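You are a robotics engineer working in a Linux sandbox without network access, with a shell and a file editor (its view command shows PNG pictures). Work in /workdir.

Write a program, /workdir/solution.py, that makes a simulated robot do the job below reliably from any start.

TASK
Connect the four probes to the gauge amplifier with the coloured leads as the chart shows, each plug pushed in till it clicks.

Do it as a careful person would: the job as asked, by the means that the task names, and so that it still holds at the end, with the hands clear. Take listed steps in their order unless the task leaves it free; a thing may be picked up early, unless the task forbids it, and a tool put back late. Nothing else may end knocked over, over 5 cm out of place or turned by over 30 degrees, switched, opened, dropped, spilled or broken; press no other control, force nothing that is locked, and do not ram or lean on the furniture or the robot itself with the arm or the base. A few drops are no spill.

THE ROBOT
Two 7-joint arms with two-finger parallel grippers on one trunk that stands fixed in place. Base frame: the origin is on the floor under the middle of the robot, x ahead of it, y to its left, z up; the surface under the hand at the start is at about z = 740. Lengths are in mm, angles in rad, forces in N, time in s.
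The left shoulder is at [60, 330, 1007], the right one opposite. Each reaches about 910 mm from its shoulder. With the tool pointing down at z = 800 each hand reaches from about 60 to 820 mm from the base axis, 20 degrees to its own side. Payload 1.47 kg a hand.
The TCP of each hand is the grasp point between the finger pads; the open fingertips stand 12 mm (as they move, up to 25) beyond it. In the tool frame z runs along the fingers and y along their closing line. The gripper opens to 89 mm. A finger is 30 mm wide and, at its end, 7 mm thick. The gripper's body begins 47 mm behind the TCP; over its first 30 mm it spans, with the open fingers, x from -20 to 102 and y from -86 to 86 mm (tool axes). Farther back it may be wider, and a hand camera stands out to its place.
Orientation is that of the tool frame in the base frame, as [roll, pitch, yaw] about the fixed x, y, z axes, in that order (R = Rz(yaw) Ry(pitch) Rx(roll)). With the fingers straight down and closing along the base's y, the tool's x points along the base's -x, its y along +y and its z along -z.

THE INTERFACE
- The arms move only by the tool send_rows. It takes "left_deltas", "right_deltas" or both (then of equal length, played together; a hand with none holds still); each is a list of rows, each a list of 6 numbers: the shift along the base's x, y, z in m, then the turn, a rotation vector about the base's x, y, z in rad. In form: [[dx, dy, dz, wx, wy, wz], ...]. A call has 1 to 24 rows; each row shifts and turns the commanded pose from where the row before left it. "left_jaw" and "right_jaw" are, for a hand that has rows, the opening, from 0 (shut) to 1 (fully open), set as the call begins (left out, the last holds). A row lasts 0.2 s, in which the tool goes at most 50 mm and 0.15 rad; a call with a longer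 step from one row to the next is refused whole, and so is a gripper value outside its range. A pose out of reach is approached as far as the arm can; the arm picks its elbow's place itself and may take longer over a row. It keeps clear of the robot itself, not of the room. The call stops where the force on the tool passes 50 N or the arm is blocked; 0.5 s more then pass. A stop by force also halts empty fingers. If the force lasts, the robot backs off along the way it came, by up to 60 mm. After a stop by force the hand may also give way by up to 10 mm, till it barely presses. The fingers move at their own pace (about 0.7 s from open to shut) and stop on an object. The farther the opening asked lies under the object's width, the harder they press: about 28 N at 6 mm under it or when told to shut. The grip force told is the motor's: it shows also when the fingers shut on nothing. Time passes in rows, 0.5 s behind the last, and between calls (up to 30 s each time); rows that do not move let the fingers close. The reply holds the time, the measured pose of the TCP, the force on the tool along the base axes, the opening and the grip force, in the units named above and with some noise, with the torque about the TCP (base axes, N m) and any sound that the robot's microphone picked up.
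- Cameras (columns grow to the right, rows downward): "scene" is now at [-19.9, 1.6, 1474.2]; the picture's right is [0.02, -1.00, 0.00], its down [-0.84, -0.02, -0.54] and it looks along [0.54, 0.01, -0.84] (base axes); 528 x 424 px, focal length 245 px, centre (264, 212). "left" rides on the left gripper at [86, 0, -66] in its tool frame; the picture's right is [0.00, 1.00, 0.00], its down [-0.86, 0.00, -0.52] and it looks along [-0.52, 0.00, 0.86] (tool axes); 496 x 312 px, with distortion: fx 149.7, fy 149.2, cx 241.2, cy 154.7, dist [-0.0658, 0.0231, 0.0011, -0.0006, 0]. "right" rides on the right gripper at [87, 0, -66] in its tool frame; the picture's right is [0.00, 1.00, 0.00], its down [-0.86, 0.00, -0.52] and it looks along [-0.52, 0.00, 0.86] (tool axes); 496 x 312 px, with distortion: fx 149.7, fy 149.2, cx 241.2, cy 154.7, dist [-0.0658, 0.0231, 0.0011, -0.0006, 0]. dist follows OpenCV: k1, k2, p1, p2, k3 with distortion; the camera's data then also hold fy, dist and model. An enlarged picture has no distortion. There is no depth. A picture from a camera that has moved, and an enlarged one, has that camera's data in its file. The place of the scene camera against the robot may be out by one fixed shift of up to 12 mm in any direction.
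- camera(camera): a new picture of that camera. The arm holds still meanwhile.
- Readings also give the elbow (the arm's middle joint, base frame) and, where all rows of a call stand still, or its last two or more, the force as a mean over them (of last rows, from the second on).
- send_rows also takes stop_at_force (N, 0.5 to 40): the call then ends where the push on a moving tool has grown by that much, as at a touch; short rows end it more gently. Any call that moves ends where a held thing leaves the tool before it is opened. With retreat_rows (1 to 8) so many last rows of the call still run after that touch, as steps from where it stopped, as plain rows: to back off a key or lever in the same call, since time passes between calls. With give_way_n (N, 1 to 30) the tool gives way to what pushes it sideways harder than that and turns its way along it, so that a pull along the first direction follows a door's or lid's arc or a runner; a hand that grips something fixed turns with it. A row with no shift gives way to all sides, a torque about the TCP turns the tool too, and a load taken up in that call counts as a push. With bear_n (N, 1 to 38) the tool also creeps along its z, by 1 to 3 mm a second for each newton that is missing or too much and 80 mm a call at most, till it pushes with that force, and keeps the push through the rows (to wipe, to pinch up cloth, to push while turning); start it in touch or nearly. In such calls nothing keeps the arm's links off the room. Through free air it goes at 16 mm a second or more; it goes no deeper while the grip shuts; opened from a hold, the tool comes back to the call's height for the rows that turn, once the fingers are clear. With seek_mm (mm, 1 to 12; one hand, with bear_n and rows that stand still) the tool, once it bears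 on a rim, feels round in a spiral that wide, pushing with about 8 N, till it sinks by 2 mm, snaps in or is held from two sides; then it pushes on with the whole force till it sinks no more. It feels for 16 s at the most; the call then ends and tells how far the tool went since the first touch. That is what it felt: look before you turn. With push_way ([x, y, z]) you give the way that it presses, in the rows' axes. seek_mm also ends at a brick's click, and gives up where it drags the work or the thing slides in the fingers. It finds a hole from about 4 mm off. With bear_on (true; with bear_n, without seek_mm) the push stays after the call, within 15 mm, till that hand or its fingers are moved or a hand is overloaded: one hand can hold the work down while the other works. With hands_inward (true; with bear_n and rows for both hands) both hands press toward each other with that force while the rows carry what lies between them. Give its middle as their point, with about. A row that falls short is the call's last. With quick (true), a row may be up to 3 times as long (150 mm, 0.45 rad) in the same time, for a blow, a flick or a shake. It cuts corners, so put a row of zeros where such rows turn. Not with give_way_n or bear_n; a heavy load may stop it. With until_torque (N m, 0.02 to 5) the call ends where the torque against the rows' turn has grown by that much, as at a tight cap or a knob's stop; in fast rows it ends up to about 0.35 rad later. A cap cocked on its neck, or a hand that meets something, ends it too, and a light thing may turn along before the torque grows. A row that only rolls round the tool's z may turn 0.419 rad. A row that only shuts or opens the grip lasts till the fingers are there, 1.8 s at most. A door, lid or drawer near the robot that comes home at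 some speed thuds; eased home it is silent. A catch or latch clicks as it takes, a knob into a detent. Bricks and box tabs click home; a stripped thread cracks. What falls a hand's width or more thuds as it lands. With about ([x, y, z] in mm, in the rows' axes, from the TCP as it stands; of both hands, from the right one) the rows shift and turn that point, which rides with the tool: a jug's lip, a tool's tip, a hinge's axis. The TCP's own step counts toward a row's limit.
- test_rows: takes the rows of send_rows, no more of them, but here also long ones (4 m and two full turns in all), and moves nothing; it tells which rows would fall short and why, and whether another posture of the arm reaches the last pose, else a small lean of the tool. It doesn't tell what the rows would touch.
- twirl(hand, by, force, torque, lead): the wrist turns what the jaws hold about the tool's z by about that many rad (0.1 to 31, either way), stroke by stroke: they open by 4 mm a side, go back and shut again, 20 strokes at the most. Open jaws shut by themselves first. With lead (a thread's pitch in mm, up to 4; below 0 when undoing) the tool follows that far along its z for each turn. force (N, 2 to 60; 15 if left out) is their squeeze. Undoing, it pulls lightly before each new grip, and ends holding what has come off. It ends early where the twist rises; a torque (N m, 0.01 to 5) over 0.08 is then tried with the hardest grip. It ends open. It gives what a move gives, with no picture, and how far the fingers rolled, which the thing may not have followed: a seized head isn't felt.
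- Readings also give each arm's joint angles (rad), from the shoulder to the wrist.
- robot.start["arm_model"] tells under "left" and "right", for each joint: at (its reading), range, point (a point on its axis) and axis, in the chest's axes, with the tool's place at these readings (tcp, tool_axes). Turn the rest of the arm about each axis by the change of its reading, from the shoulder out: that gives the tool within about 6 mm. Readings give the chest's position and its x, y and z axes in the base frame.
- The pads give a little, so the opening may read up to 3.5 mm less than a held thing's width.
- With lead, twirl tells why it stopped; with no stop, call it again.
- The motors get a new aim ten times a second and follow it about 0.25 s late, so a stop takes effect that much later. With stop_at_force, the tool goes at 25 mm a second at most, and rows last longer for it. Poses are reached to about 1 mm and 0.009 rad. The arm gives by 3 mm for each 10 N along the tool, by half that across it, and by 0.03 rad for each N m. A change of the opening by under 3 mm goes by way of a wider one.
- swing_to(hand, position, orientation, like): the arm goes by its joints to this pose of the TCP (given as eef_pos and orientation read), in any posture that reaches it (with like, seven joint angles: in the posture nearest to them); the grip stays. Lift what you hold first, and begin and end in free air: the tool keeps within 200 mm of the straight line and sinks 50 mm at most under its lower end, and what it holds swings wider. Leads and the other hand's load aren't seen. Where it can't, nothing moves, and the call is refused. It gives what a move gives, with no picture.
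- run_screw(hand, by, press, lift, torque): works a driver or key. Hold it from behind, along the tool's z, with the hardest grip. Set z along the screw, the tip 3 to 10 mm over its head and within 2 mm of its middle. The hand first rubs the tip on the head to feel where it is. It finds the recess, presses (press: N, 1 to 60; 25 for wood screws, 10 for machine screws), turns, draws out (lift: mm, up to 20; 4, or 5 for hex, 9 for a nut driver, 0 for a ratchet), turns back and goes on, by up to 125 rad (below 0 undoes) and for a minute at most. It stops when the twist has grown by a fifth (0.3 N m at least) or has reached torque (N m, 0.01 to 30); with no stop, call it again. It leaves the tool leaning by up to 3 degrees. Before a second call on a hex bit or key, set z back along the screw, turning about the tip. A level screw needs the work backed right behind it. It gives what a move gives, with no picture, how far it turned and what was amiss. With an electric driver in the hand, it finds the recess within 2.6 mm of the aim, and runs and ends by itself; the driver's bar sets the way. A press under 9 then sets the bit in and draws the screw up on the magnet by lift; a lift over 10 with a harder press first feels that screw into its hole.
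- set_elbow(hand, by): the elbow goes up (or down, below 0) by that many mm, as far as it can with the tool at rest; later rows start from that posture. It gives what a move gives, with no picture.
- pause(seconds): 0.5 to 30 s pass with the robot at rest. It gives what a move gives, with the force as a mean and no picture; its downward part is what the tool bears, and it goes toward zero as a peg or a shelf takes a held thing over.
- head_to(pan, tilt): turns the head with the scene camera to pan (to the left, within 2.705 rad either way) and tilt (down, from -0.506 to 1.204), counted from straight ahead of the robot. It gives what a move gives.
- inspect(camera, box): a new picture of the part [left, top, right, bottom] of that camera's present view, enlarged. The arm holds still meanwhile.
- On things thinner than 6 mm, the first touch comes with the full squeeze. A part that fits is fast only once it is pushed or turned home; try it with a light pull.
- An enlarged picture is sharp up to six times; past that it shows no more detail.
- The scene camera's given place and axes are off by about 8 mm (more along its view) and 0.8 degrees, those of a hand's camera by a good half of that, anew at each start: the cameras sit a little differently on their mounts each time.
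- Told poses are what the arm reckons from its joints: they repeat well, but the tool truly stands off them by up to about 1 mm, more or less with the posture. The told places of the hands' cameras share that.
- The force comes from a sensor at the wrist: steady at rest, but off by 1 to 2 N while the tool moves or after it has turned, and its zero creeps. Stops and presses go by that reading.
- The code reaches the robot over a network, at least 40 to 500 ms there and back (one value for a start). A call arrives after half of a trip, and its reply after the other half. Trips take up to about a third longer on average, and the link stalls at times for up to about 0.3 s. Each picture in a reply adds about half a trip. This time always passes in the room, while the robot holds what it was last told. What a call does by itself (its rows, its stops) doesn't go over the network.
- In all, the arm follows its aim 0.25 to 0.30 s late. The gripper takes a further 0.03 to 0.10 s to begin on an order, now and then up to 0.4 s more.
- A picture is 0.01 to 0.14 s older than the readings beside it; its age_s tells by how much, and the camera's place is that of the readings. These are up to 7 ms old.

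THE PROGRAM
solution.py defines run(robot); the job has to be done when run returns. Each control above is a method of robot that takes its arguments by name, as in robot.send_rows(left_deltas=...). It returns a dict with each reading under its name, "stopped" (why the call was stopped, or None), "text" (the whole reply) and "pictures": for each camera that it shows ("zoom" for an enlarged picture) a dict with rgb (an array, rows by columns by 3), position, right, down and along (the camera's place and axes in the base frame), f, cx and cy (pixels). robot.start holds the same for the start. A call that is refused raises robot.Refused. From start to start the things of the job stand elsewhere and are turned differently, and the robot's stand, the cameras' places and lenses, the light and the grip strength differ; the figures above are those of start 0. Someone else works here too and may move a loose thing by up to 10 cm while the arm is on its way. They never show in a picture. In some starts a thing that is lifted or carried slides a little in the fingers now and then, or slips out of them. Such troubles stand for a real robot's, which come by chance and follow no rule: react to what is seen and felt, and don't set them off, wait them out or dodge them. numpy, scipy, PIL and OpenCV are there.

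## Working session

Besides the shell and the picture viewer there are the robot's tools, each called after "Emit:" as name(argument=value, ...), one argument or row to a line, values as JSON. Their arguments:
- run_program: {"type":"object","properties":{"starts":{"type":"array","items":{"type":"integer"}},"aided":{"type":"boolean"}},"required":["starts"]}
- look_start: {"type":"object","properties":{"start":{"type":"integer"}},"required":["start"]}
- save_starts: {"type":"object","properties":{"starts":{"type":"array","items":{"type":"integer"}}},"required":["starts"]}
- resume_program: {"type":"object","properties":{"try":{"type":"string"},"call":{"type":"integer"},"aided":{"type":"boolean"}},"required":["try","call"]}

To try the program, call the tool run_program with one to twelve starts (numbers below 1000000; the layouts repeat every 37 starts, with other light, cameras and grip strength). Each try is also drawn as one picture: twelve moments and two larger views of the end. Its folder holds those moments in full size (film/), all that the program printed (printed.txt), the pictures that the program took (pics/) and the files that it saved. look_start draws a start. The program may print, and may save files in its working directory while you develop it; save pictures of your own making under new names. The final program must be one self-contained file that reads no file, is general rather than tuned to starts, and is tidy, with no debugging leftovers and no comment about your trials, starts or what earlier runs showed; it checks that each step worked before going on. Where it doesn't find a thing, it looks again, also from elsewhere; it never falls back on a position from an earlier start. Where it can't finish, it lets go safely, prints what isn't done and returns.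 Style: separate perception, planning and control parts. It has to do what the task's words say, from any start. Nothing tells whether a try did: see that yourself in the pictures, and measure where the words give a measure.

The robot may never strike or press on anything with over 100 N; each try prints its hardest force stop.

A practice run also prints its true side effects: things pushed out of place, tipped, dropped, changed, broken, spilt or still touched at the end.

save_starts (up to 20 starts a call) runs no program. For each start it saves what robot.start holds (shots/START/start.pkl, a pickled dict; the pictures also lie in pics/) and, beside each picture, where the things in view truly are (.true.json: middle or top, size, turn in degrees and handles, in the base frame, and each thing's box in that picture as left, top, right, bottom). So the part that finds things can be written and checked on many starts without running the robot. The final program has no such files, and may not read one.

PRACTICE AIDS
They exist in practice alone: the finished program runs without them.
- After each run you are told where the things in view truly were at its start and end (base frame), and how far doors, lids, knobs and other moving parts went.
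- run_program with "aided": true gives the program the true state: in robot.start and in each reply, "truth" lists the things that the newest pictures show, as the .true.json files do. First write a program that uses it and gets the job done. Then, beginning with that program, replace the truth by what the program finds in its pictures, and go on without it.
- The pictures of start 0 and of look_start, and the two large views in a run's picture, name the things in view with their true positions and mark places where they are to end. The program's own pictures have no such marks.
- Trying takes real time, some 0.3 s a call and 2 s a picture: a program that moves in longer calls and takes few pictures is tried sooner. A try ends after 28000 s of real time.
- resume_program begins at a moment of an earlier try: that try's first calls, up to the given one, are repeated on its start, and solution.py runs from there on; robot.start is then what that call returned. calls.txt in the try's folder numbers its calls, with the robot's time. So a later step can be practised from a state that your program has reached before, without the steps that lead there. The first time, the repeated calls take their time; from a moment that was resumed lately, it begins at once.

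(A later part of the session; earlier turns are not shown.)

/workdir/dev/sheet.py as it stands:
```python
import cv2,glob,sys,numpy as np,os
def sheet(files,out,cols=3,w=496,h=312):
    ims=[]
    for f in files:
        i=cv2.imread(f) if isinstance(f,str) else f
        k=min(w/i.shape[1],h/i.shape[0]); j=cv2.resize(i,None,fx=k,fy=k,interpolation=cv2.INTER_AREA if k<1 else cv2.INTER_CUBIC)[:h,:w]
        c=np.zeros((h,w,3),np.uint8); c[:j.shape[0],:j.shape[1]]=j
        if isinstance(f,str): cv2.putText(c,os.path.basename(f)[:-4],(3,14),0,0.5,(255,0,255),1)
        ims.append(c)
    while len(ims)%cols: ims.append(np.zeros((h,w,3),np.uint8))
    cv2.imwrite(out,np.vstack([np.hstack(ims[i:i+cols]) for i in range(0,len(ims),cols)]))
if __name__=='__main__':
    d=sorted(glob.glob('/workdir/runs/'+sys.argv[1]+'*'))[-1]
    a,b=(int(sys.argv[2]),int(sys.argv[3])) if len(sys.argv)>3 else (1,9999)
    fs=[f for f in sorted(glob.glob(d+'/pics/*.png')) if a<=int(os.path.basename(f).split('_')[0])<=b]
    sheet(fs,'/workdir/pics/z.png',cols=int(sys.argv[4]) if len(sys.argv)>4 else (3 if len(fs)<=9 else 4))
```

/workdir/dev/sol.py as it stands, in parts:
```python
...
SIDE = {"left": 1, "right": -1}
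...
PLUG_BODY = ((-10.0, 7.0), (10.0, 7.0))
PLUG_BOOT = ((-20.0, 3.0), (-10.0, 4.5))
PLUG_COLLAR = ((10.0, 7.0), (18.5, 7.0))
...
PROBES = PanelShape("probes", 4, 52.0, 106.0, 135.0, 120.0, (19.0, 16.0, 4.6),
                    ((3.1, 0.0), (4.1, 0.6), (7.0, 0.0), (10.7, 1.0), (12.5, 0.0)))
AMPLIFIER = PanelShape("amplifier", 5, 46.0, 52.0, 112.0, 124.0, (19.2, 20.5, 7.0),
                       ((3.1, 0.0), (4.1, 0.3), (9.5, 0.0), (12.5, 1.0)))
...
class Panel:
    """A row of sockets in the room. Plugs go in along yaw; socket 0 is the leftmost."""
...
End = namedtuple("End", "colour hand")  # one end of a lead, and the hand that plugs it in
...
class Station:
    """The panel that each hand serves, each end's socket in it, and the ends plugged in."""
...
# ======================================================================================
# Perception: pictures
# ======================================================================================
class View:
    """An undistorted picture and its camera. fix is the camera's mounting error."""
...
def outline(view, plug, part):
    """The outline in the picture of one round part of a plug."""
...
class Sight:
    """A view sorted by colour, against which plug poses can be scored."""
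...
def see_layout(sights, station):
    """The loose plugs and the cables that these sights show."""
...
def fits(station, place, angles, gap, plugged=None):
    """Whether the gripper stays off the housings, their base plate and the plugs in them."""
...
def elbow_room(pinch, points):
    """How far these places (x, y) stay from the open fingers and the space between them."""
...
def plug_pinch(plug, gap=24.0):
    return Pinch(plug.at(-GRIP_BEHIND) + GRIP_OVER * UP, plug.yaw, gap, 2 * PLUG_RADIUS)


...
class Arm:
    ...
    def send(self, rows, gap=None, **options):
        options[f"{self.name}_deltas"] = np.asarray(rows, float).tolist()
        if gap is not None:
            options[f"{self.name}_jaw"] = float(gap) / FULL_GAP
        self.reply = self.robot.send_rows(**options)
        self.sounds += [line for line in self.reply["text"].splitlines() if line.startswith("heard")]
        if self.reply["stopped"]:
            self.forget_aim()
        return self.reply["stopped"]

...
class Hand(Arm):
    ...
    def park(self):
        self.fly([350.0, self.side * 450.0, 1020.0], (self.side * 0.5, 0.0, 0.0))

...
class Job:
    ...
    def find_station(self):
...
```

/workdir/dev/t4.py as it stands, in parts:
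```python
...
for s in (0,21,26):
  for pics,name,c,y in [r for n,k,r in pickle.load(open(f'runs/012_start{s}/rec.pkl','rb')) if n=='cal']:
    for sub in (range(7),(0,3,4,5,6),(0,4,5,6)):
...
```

```bash
cd /workdir; cut -c1-170 runs/013_start0/log.txt | head -40; echo; cut -c1-170 runs/013_start1/log.txt | tail -22
```

```text
16 DBG cal left [-4.120e-01 -2.636e+00 -1.826e+00 -5.000e-03 -1.000e-03  1.000e-03] [504.3 141.2 846.3] 20 0.11
27 DBG cal right [ 6.596e+00  6.284e+00 -6.477e+00  7.000e-03 -3.000e-03 -4.000e-03] [ 503.6 -159.7  791.7] 25 0.1
31 DBG [-6.240e-01 -1.860e+00 -4.064e+00  4.000e-03  4.000e-03 -8.000e-03] [0, 1, 3, 2, 2, 0, 1, 4]
33 DBG --- red right 8 8 27
35 DBG close [ 450.5 -237.2  747. ] [ 1.4 -0.7  0. ] 268 -5 0.77
35 DBG shift (Pinch(place=array([ 434.07306229, -149.10597655,  764.5       ]), yaw=np.float64(-1.3322422311663644), gap=12.0, width=4.0), array([ 329.07306229, -149.1059
40 DBG take [ 1.4 -0.3  0.8] 5.1 [ 0.3  0.  -0.3]
47 DBG --- blue left 8 8 27
49 DBG close [444.7 333.9 747. ] [-1.   0.1  0. ] 87 1 0.8
49 DBG shift (Pinch(place=array([444.08279644, 296.27683574, 764.5       ]), yaw=np.float64(1.4277826837575582), gap=12.0, width=4.0), array([472.39839125, 316.84931957, 
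54 DBG take [-0.5 -1.2  0.6] 3.2 [-0.1  0.2  0.1]
61 DBG --- blue right 8 8 101
63 DBG close [ 325.9 -175.8  747. ] [ 1.3 -1.7  0. ] 248 -3 0.76
63 DBG rake (array([ 347.6565803 , -175.83211069,  767.68547189]), (np.float64(-0.00025532164644577314), np.float64(0.2792526803190927), 0.0))
72 DBG --- yellow right 8 8 101
74 DBG close [ 240.2 -192.6  747. ] [ 1.7 -1.2  0. ] 251 -3 0.78
74 DBG shift (Pinch(place=array([ 257.70241144, -128.2004087 ,  764.5       ]), yaw=np.float64(-1.7196936497391362), gap=12.0, width=4.0), array([ 310.01051984, -145.1963
79 DBG take [ 1.  -0.8  0.7] 3.5 [ 0.  -0.1  0.1]
86 DBG --- blue right 8 8 101
88 DBG close [ 267.7 -148.8  747. ] [ 1.5 -1.9  0. ] 222 0 0.75
88 DBG rake (array([ 295.34155516, -148.83101903,  767.68547189]), (np.float64(-0.00025532164644577314), np.float64(0.2792526803190927), 0.0))
98 DBG --- blue right 8 8 101
100 DBG close [ 244.4 -125.8  747. ] [ 1.3 -2.1  0. ] 202 1 0.77
100 DBG shift (Pinch(place=array([ 279.84319276, -114.3541846 ,  764.5       ]), yaw=np.float64(-2.697455073854457), gap=12.0, width=4.0), array([304.56455231, -38.269663
105 DBG take [ 1.5 -0.5  0.6] 3.2 [-0.1  0.   0. ]
112 DBG --- yellow right 8 8 101
114 DBG close [ 298.1 -200.1  747. ] [ 1.6 -1.4  0. ] 249 -2 0.76
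114 DBG shift (Pinch(place=array([ 311.61856877, -164.86652714,  764.5       ]), yaw=np.float64(-1.8806156839993842), gap=12.0, width=4.0), array([ 279.2903799 , -120.370
119 DBG take [1.7 0.5 0.7] 3.2 [0.  0.  0.1]
126 DBG --- yellow right 8 8 101
128 DBG close [ 261.3 -163.9  747. ] [ 1.5 -2.   0. ] 233 -1 0.78
128 DBG shift (Pinch(place=array([ 285.15483455, -134.65142608,  764.5       ]), yaw=np.float64(-2.191389652229054), gap=12.0, width=4.0), array([ 329.65076924, -166.9796
133 DBG take [-1.4 -0.3  0.8] 3.2 [0.  0.1 0.1]
140 DBG --- green left 8 8 101
142 DBG close [328.1 211.2 747. ] [-0.3 -1.4  0. ] 98 2 0.8
142 DBG shift (Pinch(place=array([331.8728513 , 173.72063394, 764.5       ]), yaw=np.float64(1.650838286845621), gap=12.0, width=4.0), array([267.15149175, 126.69781376, 
145 green lead, left end: something is under the fingers
149 DBG --- green left 8 8 274
151 DBG close [327.9 211.2 747. ] [-0.4 -1.4  0. ] 97 2 0.81
151 DBG shift (Pinch(place=array([331.54993395, 173.93600108, 764.5       ]), yaw=np.float64(1.6575511807872545), gap=12.0, width=4.0), array([266.8285744, 126.9131809, 7

194 DBG take [-0.5  0.3  0.7] 3.2 [-0.3 -0.2  0. ]
201 DBG --- red right 8 8 195
203 DBG close [ 511.7 -306.   747. ] [0.5 0.4 0. ] 271 -4 0.78
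203 DBG shift (Pinch(place=array([ 511.02412234, -268.39787875,  764.5       ]), yaw=np.float64(-1.448095982730254), gap=12.0, width=4.0), array([ 458.71601394, -251.4019
208 DBG take [0.6 0.2 0.8] 3.2 [ 0.2 -0.1  0.1]
215 DBG --- green right 8 8 195
217 DBG close [ 530.3 -238.3  747. ] [ 0.6 -0.8  0. ] 277 -4 0.74
217 DBG shift (Pinch(place=array([ 526.18090687, -201.06287555,  764.5       ]), yaw=np.float64(-1.3398356808337724), gap=12.0, width=4.0), array([ 491.18090687, -201.062
222 DBG take [-0.6 -0.   0.8] 3.2 [0.1 0.1 0. ]
229 DBG --- green left 8 8 195
231 DBG close [491.7 303.6 747. ] [ 0.5 -0.3  0. ] 78 1 0.8
231 DBG rake (array([512.62036935, 303.61841039, 767.68547189]), (np.float64(-0.0005491342495879093), np.float64(0.2792526803190927), 0.0))
240 DBG --- green left 8 8 411
242 DBG close [417.8 304.5 747. ] [1.  0.2 0. ] 112 3 0.81
242 DBG rake (array([439.52880873, 304.5110418 , 767.68547189]), (np.float64(-0.0005491342495879093), np.float64(0.2792526803190927), 0.0))
251 DBG --- green left 8 8 436
253 DBG close [369.  281.1 747. ] [ 1.2 -0.3  0. ] 139 4 0.83
253 DBG rake (array([397.82329991, 281.05330403, 767.68547189]), (np.float64(-0.0005491342495879093), np.float64(0.2792526803190927), 0.0))
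263 DBG --- red left 6 6 464
265 DBG close [338.6 230.4 747. ] [ 1.2 -0.7  0. ] 138 -1 0.85
265 DBG rake (array([366.16762476, 230.37269902, 767.68547189]), (np.float64(-0.0005491342495879093), np.float64(0.2792526803190927), 0.0))
275 Not done: no plug is left that can be handled.
```

```bash
cd /workdir && cat > dev/rp.py <<'E'
"""offline helpers: load(run) -> (log, job with station measured)"""
import pickle,glob,sys
sys.path.insert(0,'/workdir/dev')
import sol
from sol import *
from sheet import sheet
np.set_printoptions(suppress=True,precision=2,linewidth=170)
class Replay:
    class Refused(Exception): pass
    def __init__(s,log): s.log=log; s.start=log[0][2]; s.i=0
    def __getattr__(s,n):
        def f(**k):
            j=s.i+1
            if n=='send_rows' and s.log[j][0]!=n: return s.last
            while s.log[j][0]!=n: j+=1
            s.i=j
            if n=='send_rows': s.last=s.log[j][2]
            return s.log[j][2]
        return f
def load(run):
    d=sorted(glob.glob('/workdir/runs/'+run))[-1]
    log=pickle.load(open(d+'/rec.pkl','rb'))
    sol.print=lambda *a,**k:None
    job=Job(Replay(log))
    try:
        P,W,F=pickle.load(open(d+'/st.pkl','rb'))
        job.station=Station({h:Panel(PROBES if n=='probes' else AMPLIFIER,c,y) for h,(n,c,y) in P.items()},{End(*e):i for e,i in W.items()})
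        job.scene.fix=F['scene']
        for h in SIDE: job.hands[h].camera.fix=F[h]
    except FileNotFoundError:
        for h in job.hands.values(): h.park()
        job.find_station()
        pickle.dump(({h:(p.shape.name,p.centre,p.yaw) for h,p in job.station.panels.items()},{tuple(e):i for e,i in job.station.wiring.items()},{'scene':job.scene.fix,**{h:job.hands[h].camera.fix for h in SIDE}}),open(d+'/st.pkl','wb'))
    sol.print=print
    def view(i):
        n,k,r=log[i]; c=k['camera']
        return View(r['pictures'].get('zoom') or r['pictures'][c],job.scene.fix if c=='scene' else job.hands[c].camera.fix)
    return log,job,view
BGR={'red':(0,0,255),'yellow':(0,255,255),'green':(0,255,0),'blue':(255,80,0),'black':(90,90,90)}
def bgr(v): return cv2.cvtColor(v.rgb,cv2.COLOR_RGB2BGR).copy()
def maps(s): return np.clip(sum(s.maps[c][...,None]*np.array(v) for c,v in BGR.items()),0,255).astype(np.uint8)
def draw(im,v,p,col=(255,0,255)):
    for part in (PLUG_BODY,PLUG_BOOT,PLUG_COLLAR): cv2.polylines(im,[np.round(outline(v,p,part)*8).astype(np.int32)],True,col,1,cv2.LINE_AA,3)
    return im
def tag(im,t): cv2.putText(im,str(t),(3,16),0,0.55,(255,0,255),1); return im
E
cat > dev/t5.py <<'E'
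from rp import *
log,job,view=load('013_start0')
ims=[]
for i,c,h in ((35,'red','right'),(49,'blue','left'),(142,'green','left')):
    s=Sight(view(i)); L=see_layout([s],job.station); p=[p for p in L.plugs if p.colour==c][0]
    pin=plug_pinch(p)
    print(fits(job.station,pin.place,pin.angles,24),{k:round(elbow_room(pin,v),1) for k,v in L.cables.items()})
    ims+=[draw(bgr(s.view),s.view,p),draw(maps(s),s.view,p)]
sheet(ims,'pics/z.png',2)
for r in ('013_start0','013_start3','013_start12'):
    log=pickle.load(open(f'runs/{r}/rec.pkl','rb'))
    for i,(n,k,x) in enumerate(log):
        if n=='send_rows' and (x['stopped'] and 'stop_at_force' not in k or i==len(log)-1):
            h='left' if 'left_deltas' in k else 'right'
            print(r,i,h,x[h+'_eef_pos'],x[h+'_orientation'],x[h+'_joint angles'],(x['stopped'] or '')[:70])
E
python3 dev/t5.py; grep -hv DBG runs/013*/log.txt | cut -c1-100
```

```text
False {'red': np.float64(-1.4), 'yellow': np.float64(131.9), 'green': np.float64(30.0), 'blue': np.float64(38.5)}
True {'red': np.float64(30.0), 'yellow': np.float64(106.8), 'green': np.float64(101.5), 'blue': np.float64(-1.5)}
True {'red': np.float64(23.1), 'yellow': np.float64(-6.6), 'green': np.float64(-2.2), 'blue': np.float64(104.7)}
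013_start0 213 left [499.1, 318.0, 810.6] [-3.084, 0.037, -1.618] [1.777, -1.063, -1.607, 2.295, -1.269, 1.204, -0.74] stopped in row 3 (left hand): the force on the tool passed its limit a
013_start3 36 left [509.6, 247.1, 833.0] [3.136, -0.045, -1.672] [0.438, 0.168, -0.274, 2.265, 0.138, 0.723, -1.609] stopped in row 8 (left hand): the force on the tool passed its limit a
013_start3 43 left [508.3, 247.8, 831.8] [-3.14, -0.042, -1.684] [0.454, 0.162, -0.29, 2.279, 0.136, 0.707, -1.62] stopped in row 8 (left hand): the force on the tool passed its limit a
013_start3 50 left [509.5, 248.7, 833.6] [3.141, -0.033, -1.688] [0.478, 0.164, -0.314, 2.269, 0.127, 0.719, -1.614] stopped in row 8 (left hand): the force on the tool passed its limit a
013_start3 57 left [510.0, 250.3, 832.0] [-3.138, -0.028, -1.717] [0.497, 0.168, -0.335, 2.274, 0.126, 0.71, -1.646] stopped in row 7 (left hand): the force on the tool passed its limit a
013_start3 106 left [511.0, 248.3, 832.9] [3.138, -0.033, -1.686] [0.508, 0.173, -0.344, 2.262, 0.14, 0.723, -1.623] stopped in row 8 (left hand): the force on the tool passed its limit a
013_start3 733 right [299.4, -312.4, 769.6] [3.138, 0.279, -3.135] [0.11, -0.316, -0.482, 3.152, -1.304, 0.042, -2.218] 
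013_start12 468 right [282.6, -256.0, 776.6] [-3.14, 0.276, 3.136] [0.932, -0.677, -1.031, 3.15, -1.477, 0.553, -1.834] 
145 green lead, left end: something is under the fingers
185 green lead, left end: the left arm did not arrive (out of reach)
211 blue lead, left end: the left arm did not arrive (out of reach)
213 Not done: the left arm did not arrive (stopped in row 3 (left hand): the force on the tool passe
275 Not done: no plug is left that can be handled.
118 blue lead, right end: something is under the fingers
364 red lead, right end: something is under the fingers
373 green lead, right end: something is under the fingers
466 green lead, right end: the right arm did not arrive (out of reach)
468 Not done: the right arm did not arrive (out of reach).
36 red lead, left end: the left arm did not arrive (stopped in row 8 (left hand): the force on the t
43 red lead, left end: the left arm did not arrive (stopped in row 8 (left hand): the force on the t
50 red lead, left end: the left arm did not arrive (stopped in row 8 (left hand): the force on the t
57 red lead, left end: the left arm did not arrive (stopped in row 7 (left hand): the force on the t
106 red lead, left end: the left arm did not arrive (stopped in row 8 (left hand): the force on the 
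171 blue lead, left end: something is under the fingers
731 yellow lead, right end: the right arm did not arrive (out of reach)
733 Not done: the right arm did not arrive (out of reach).
```

View /workdir/pics/z.png

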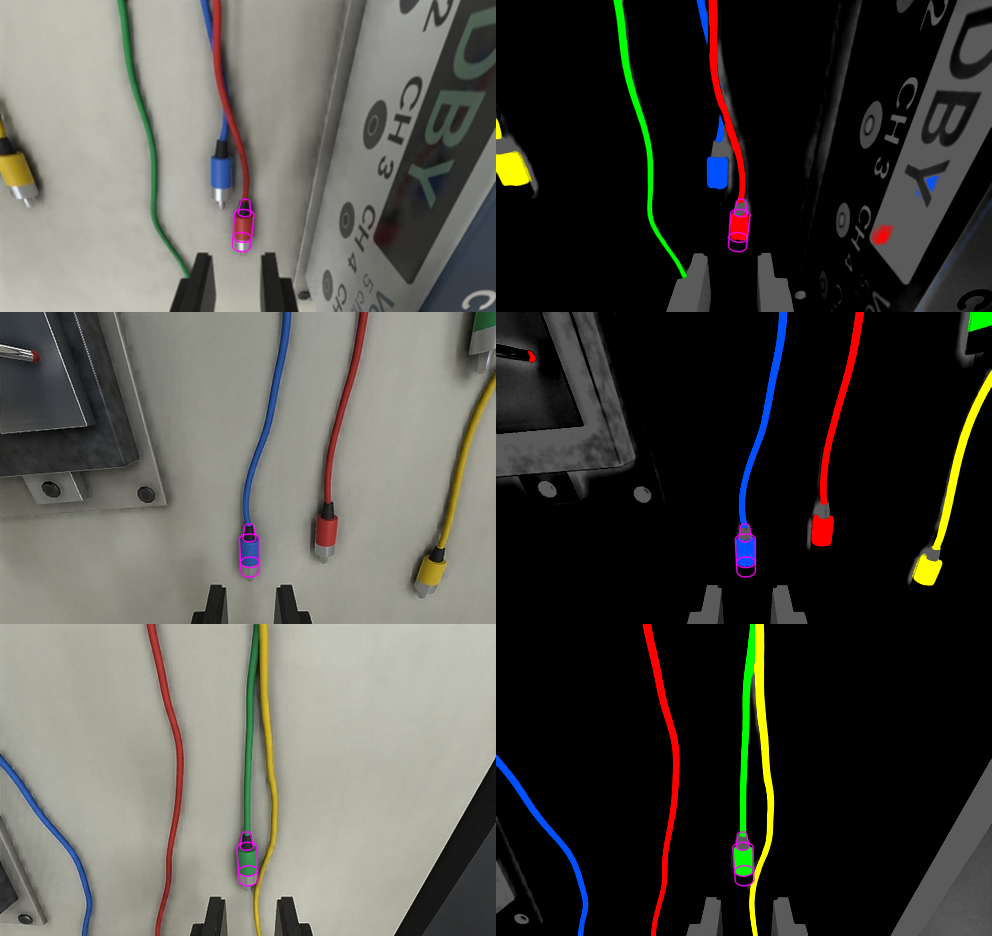

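View /workdir/runs/013_start0/film.png

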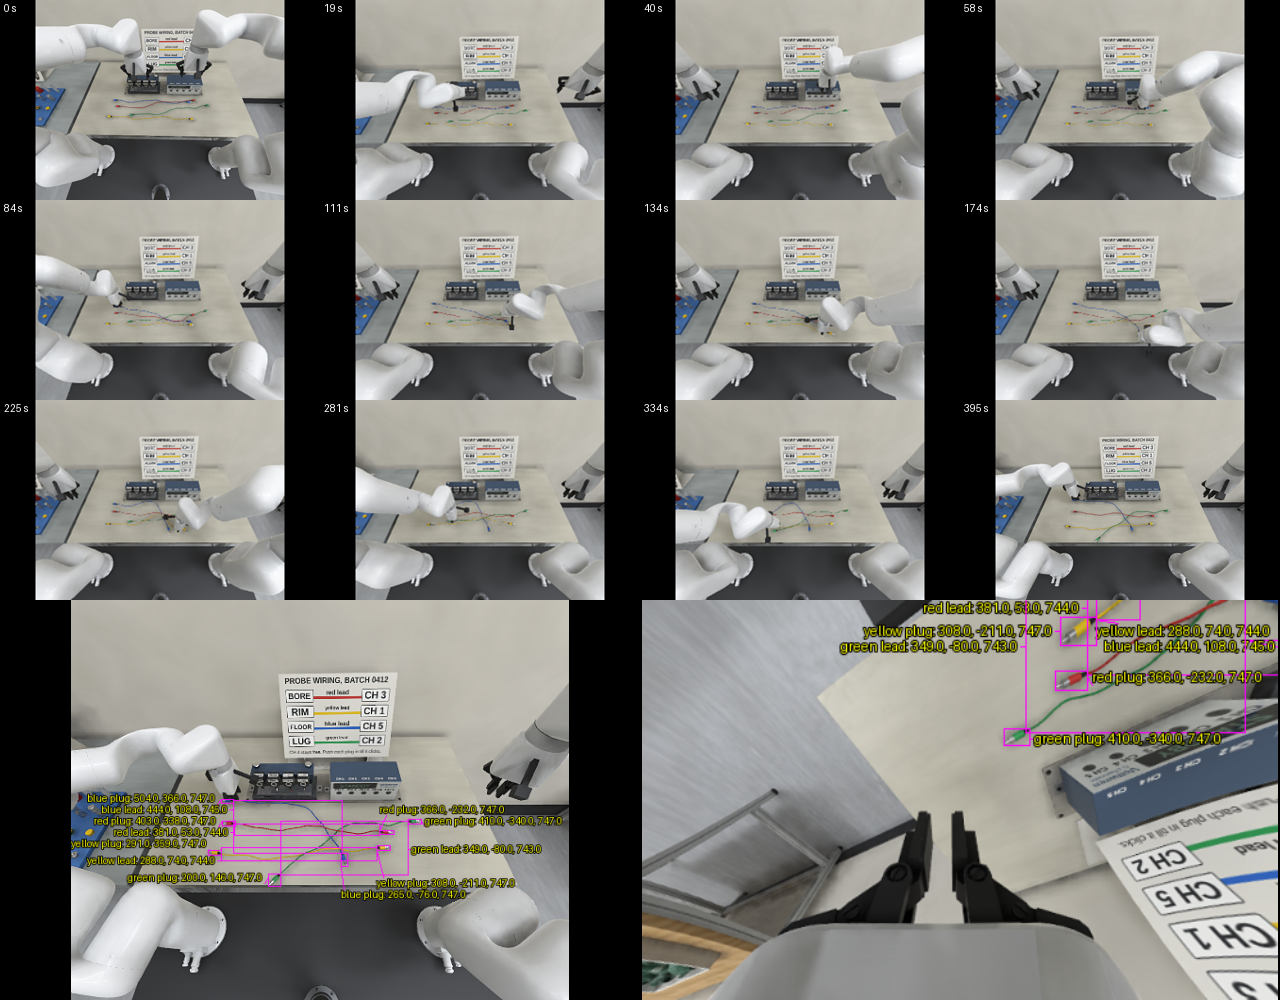

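```bash
cd /workdir && tail -12 runs/013_start0/log.txt | cut -c1-250; python3 - <<'E'
import pickle,numpy as np
np.set_printoptions(suppress=True,precision=2,linewidth=170)
log=pickle.load(open('runs/013_start0/rec.pkl','rb'))
m=log[0][2]['arm_model']['left']
print(m)
for i in list(range(181,188))+list(range(209,214)):
    n,k,x=log[i]
    if n=='send_rows':
        d=np.array(k['left_deltas']);print(i,len(d),d.sum(0)*[1000,1000,1000,1,1,1],x['left_eef_pos'],x['left_orientation'],x['left_joint angles'],x['left_wrist_force'],x['left_elbow'])
print(log[185][2]['text'][:600])
E
```

```text
179 DBG rake (array([277.27537082, 171.33915859, 767.68547189]), (np.float64(-0.0010116934349330051), np.float64(0.2792526803190927), 0.0))
185 green lead, left end: the left arm did not arrive (out of reach)
189 DBG --- blue left 8 8 352
191 DBG close [351.  325.4 747. ] [-1.1 -0.9  0. ] 114 2 0.79
191 DBG shift (Pinch(place=array([367.33776109, 291.69215849, 764.5       ]), yaw=np.float64(1.9134041837526796), gap=12.0, width=4.0), array([467.1986953, 324.1389429, 764.5      ]))
196 DBG take [ 0.2 -0.2  0.6] 3.2 [-0.1 -0.2  0. ]
203 DBG --- blue left 8 8 376
205 DBG close [451.2 355.4 747. ] [-0.8 -0.8  0. ] 112 3 0.81
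205 DBG shift (Pinch(place=array([466.44401428, 308.85564432, 764.5       ]), yaw=np.float64(1.6556115151974713), gap=12.0, width=4.0), array([518.75212267, 325.85157901, 764.5       ]))
210 DBG take [-0.   0.6  0.6] 3.5 [-0.2  0.  -0.1]
211 blue lead, left end: the left arm did not arrive (out of reach)
213 Not done: the left arm did not arrive (stopped in row 3 (left hand): the force on the tool passed its limit at 50 N (the readings are from after the stop); the commanded pose is now the measured one).
{'at': [0.7285, -0.14573, -0.23614, 2.10626, -0.0377, 1.17792, -2.63265], 'range': [[-3.05433, 3.05433], [-2.02458, 2.05949], [-3.05433, 3.05433], [-0.05236, 3.15905], [-3.05433, 3.05433], [-1.65806, 3.10669], [-3.05433, 3.05433]], 'point': [[60.0, 330.0, 0.0], [60.0, 330.0, 0.0], [28.2, 358.3, 289.9], [74.1, 333.9, 297.3], [377.7, 167.8, 237.5], [377.7, 167.8, 237.5], [444.0, 130.9, 140.5]], 'axis': [[0.0, 0.0, -1.0], [0.6657, 0.7462, 0.0], [0.1084, -0.0967, -0.9894], [0.4745, 0.8796, -0.034], [-0.8066, 0.4499, 0.3834], [0.4874, 0.8732, 0.0007], [0.0002, -0.0009, 1.0]], 'slides': [False, False, False, False, False, False, False], 'tcp': [444.0, 131.0, -9.3], 'tool_axes': [[-1.0, 0.0001, 0.0002], [0.0001, 1.0, 0.0009], [-0.0002, 0.0009, -1.0]]}
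181 12 [  0.   0. -36.   0.   0.   0.] [277.4, 171.5, 772.0] [3.142, 0.279, 3.136] [0.398, -0.269, 0.162, 3.075, -0.826, 0.14, -1.777] [0.0, 0.1, 0.1] [31.0, 333.0, 1303.2]
182 9 [ 0.  0. -7.  0.  0.  0.] [277.7, 171.4, 768.3] [3.142, 0.279, 3.136] [0.337, -0.241, 0.209, 3.063, -0.892, 0.119, -1.723] [-0.6, 0.4, 2.0] [37.0, 325.9, 1304.3]
183 1 [0.  0.  0.4 0.  0.  0. ] [277.6, 171.5, 768.3] [3.142, 0.279, 3.136] [0.335, -0.243, 0.211, 3.063, -0.894, 0.119, -1.723] [-0.1, 0.3, 1.9] [37.0, 325.9, 1304.3]
184 16 [-80.     0.08   0.     0.     0.     0.  ] [206.8, 172.2, 768.9] [3.142, 0.279, 3.136] [1.676, -0.817, -1.11, 3.152, -1.484, 0.878, -1.215] [0.0, 0.0, 0.0] [126.9, 522.1, 1225.0]
185 1 [ 6.   -0.01  2.    0.    0.    0.  ] [212.5, 172.3, 770.0] [3.142, 0.279, 3.136] [1.665, -0.815, -1.119, 3.142, -1.484, 0.874, -1.236] [0.3, -0.2, 0.0] [126.0, 522.0, 1225.0]
186 1 [0. 0. 0. 0. 0. 0.] [212.5, 172.3, 770.0] [3.142, 0.279, 3.136] [1.667, -0.815, -1.119, 3.143, -1.485, 0.874, -1.236] [0.0, -0.1, 0.1] [126.0, 522.0, 1225.0]
187 15 [137.5  277.7  250.    -0.07   0.27   0.51] [350.2, 450.3, 1020.6] [-3.14, -0.004, -2.635] [1.349, -1.503, -0.806, 2.274, -0.962, 2.075, -1.963] [0.5, -1.0, -0.8] [33.2, 621.1, 1063.2]
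209 1 [0.  0.  0.4 0.  0.  0. ] [466.5, 309.4, 765.2] [3.142, 0.0, -1.485] [1.777, -1.096, -1.707, 2.367, -1.312, 1.147, -0.571] [-0.1, -0.1, -0.1] [165.0, 577.0, 1135.0]
210 1 [0. 0. 0. 0. 0. 0.] [466.4, 309.5, 765.1] [3.142, 0.0, -1.485] [1.777, -1.096, -1.707, 2.367, -1.312, 1.147, -0.571] [-0.2, 0.0, -0.1] [164.9, 578.0, 1135.0]
211 7 [52.25 16.45 13.9   0.    0.    0.  ] [503.0, 313.9, 782.8] [-3.061, -0.028, -1.62] [1.785, -1.11, -1.693, 2.3, -1.33, 1.108, -0.742] [-41.9, 0.4, 12.1] [167.0, 578.1, 1131.9]
212 1 [0. 0. 0. 0. 0. 0.] [503.1, 313.9, 782.7] [-3.06, -0.028, -1.62] [1.785, -1.11, -1.693, 2.3, -1.332, 1.107, -0.742] [-41.2, -0.6, 11.7] [167.0, 578.1, 1131.9]
213 13 [-153.    136.1   237.2     0.06    0.05   -1.02] [499.1, 318.0, 810.6] [-3.084, 0.037, -1.618] [1.777, -1.063, -1.607, 2.295, -1.269, 1.204, -0.74] [-1.2, -0.6, -0.5] [164.0, 571.1, 1148.0]
t: 346.5
left_eef_pos: [212.5, 172.3, 770.0]
left_orientation: [3.142, 0.279, 3.136]
left_wrist_force: [0.3, -0.2, 0.0]
left_torque: [0.02, 0.05, 0.02]
left_finger_gap: 0.0
left_grip_force: 20.7
left_joint angles: [1.665, -0.815, -1.119, 3.142, -1.484, 0.874, -1.236]
left_elbow: [126.0, 522.0, 1225.0]
right_eef_pos: [351.2, -450.1, 1019.8]
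right_orientation: [3.138, 0.002, 2.642]
right_wrist_force: [-0.4, -0.1, -0.3]
right_torque: [-0.04, -0.02, 0.02]
right_finger_gap: 13.1
right_grip_force: 0.0
right_joint angles: [0.492, -0.759, -0.658, 2.379, -0.438, 1.419, -2.592]
right_elbow: [-76.0, -438
```

```bash
cd /workdir && python3 - <<'E'
import pickle,numpy as np,json,glob
log=pickle.load(open('runs/013_start0/rec.pkl','rb'))
for i in (184,182): print([l for l in log[i][2]['text'].splitlines() if not l.startswith(('left_','right_','chest','head '))],log[i][2]['stopped'])
D=[]
for s in range(37):
    T=json.load(open(glob.glob(f'shots/{s}/pics/*scene*.true.json')[0]))
    T=T if isinstance(T,list) else T.get('things',T)
    for t in T:
        if 'plug' in t['name']: c=t['centre']; D.append((round(np.hypot(c[0]-60,abs(c[1])-330)),s,c[:2]))
print(sorted(D)[:8]); print(sorted(D)[-3:])
E
```

```text
['t: 345.6', "left hand out of reach, approached as far as the arm can: row 15 (row 15: the arm would meet the robot's body; short by 4.0 mm and 0.0 rad)", "left joints allow a turn about the tool's z of: [1.745, -0.349]"] None
['t: 339.4', "left joints allow a turn about the tool's z of: [1.396, -1.571]", "stopped in row 7 (left hand): the force on the tool changed by as much as was asked; the commanded pose now lies on the row's line, as far along as the tool got"] stopped in row 7 (left hand): the force on the tool changed by as much as was asked; the commanded pose now lies on the row's line, as far along as the tool got
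[(164, 24, [224.0, -333.0]), (178, 11, [237.0, -313.0]), (187, 16, [237.0, 271.0]), (187, 36, [242.0, -289.0]), (188, 28, [243.0, -285.0]), (193, 30, [244.0, 273.0]), (194, 8, [221.0, -439.0]), (200, 30, [257.0, -298.0])]
[(545, 10, [605.0, 341.0]), (550, 1, [585.0, 165.0]), (557, 14, [564.0, 92.0])]
```

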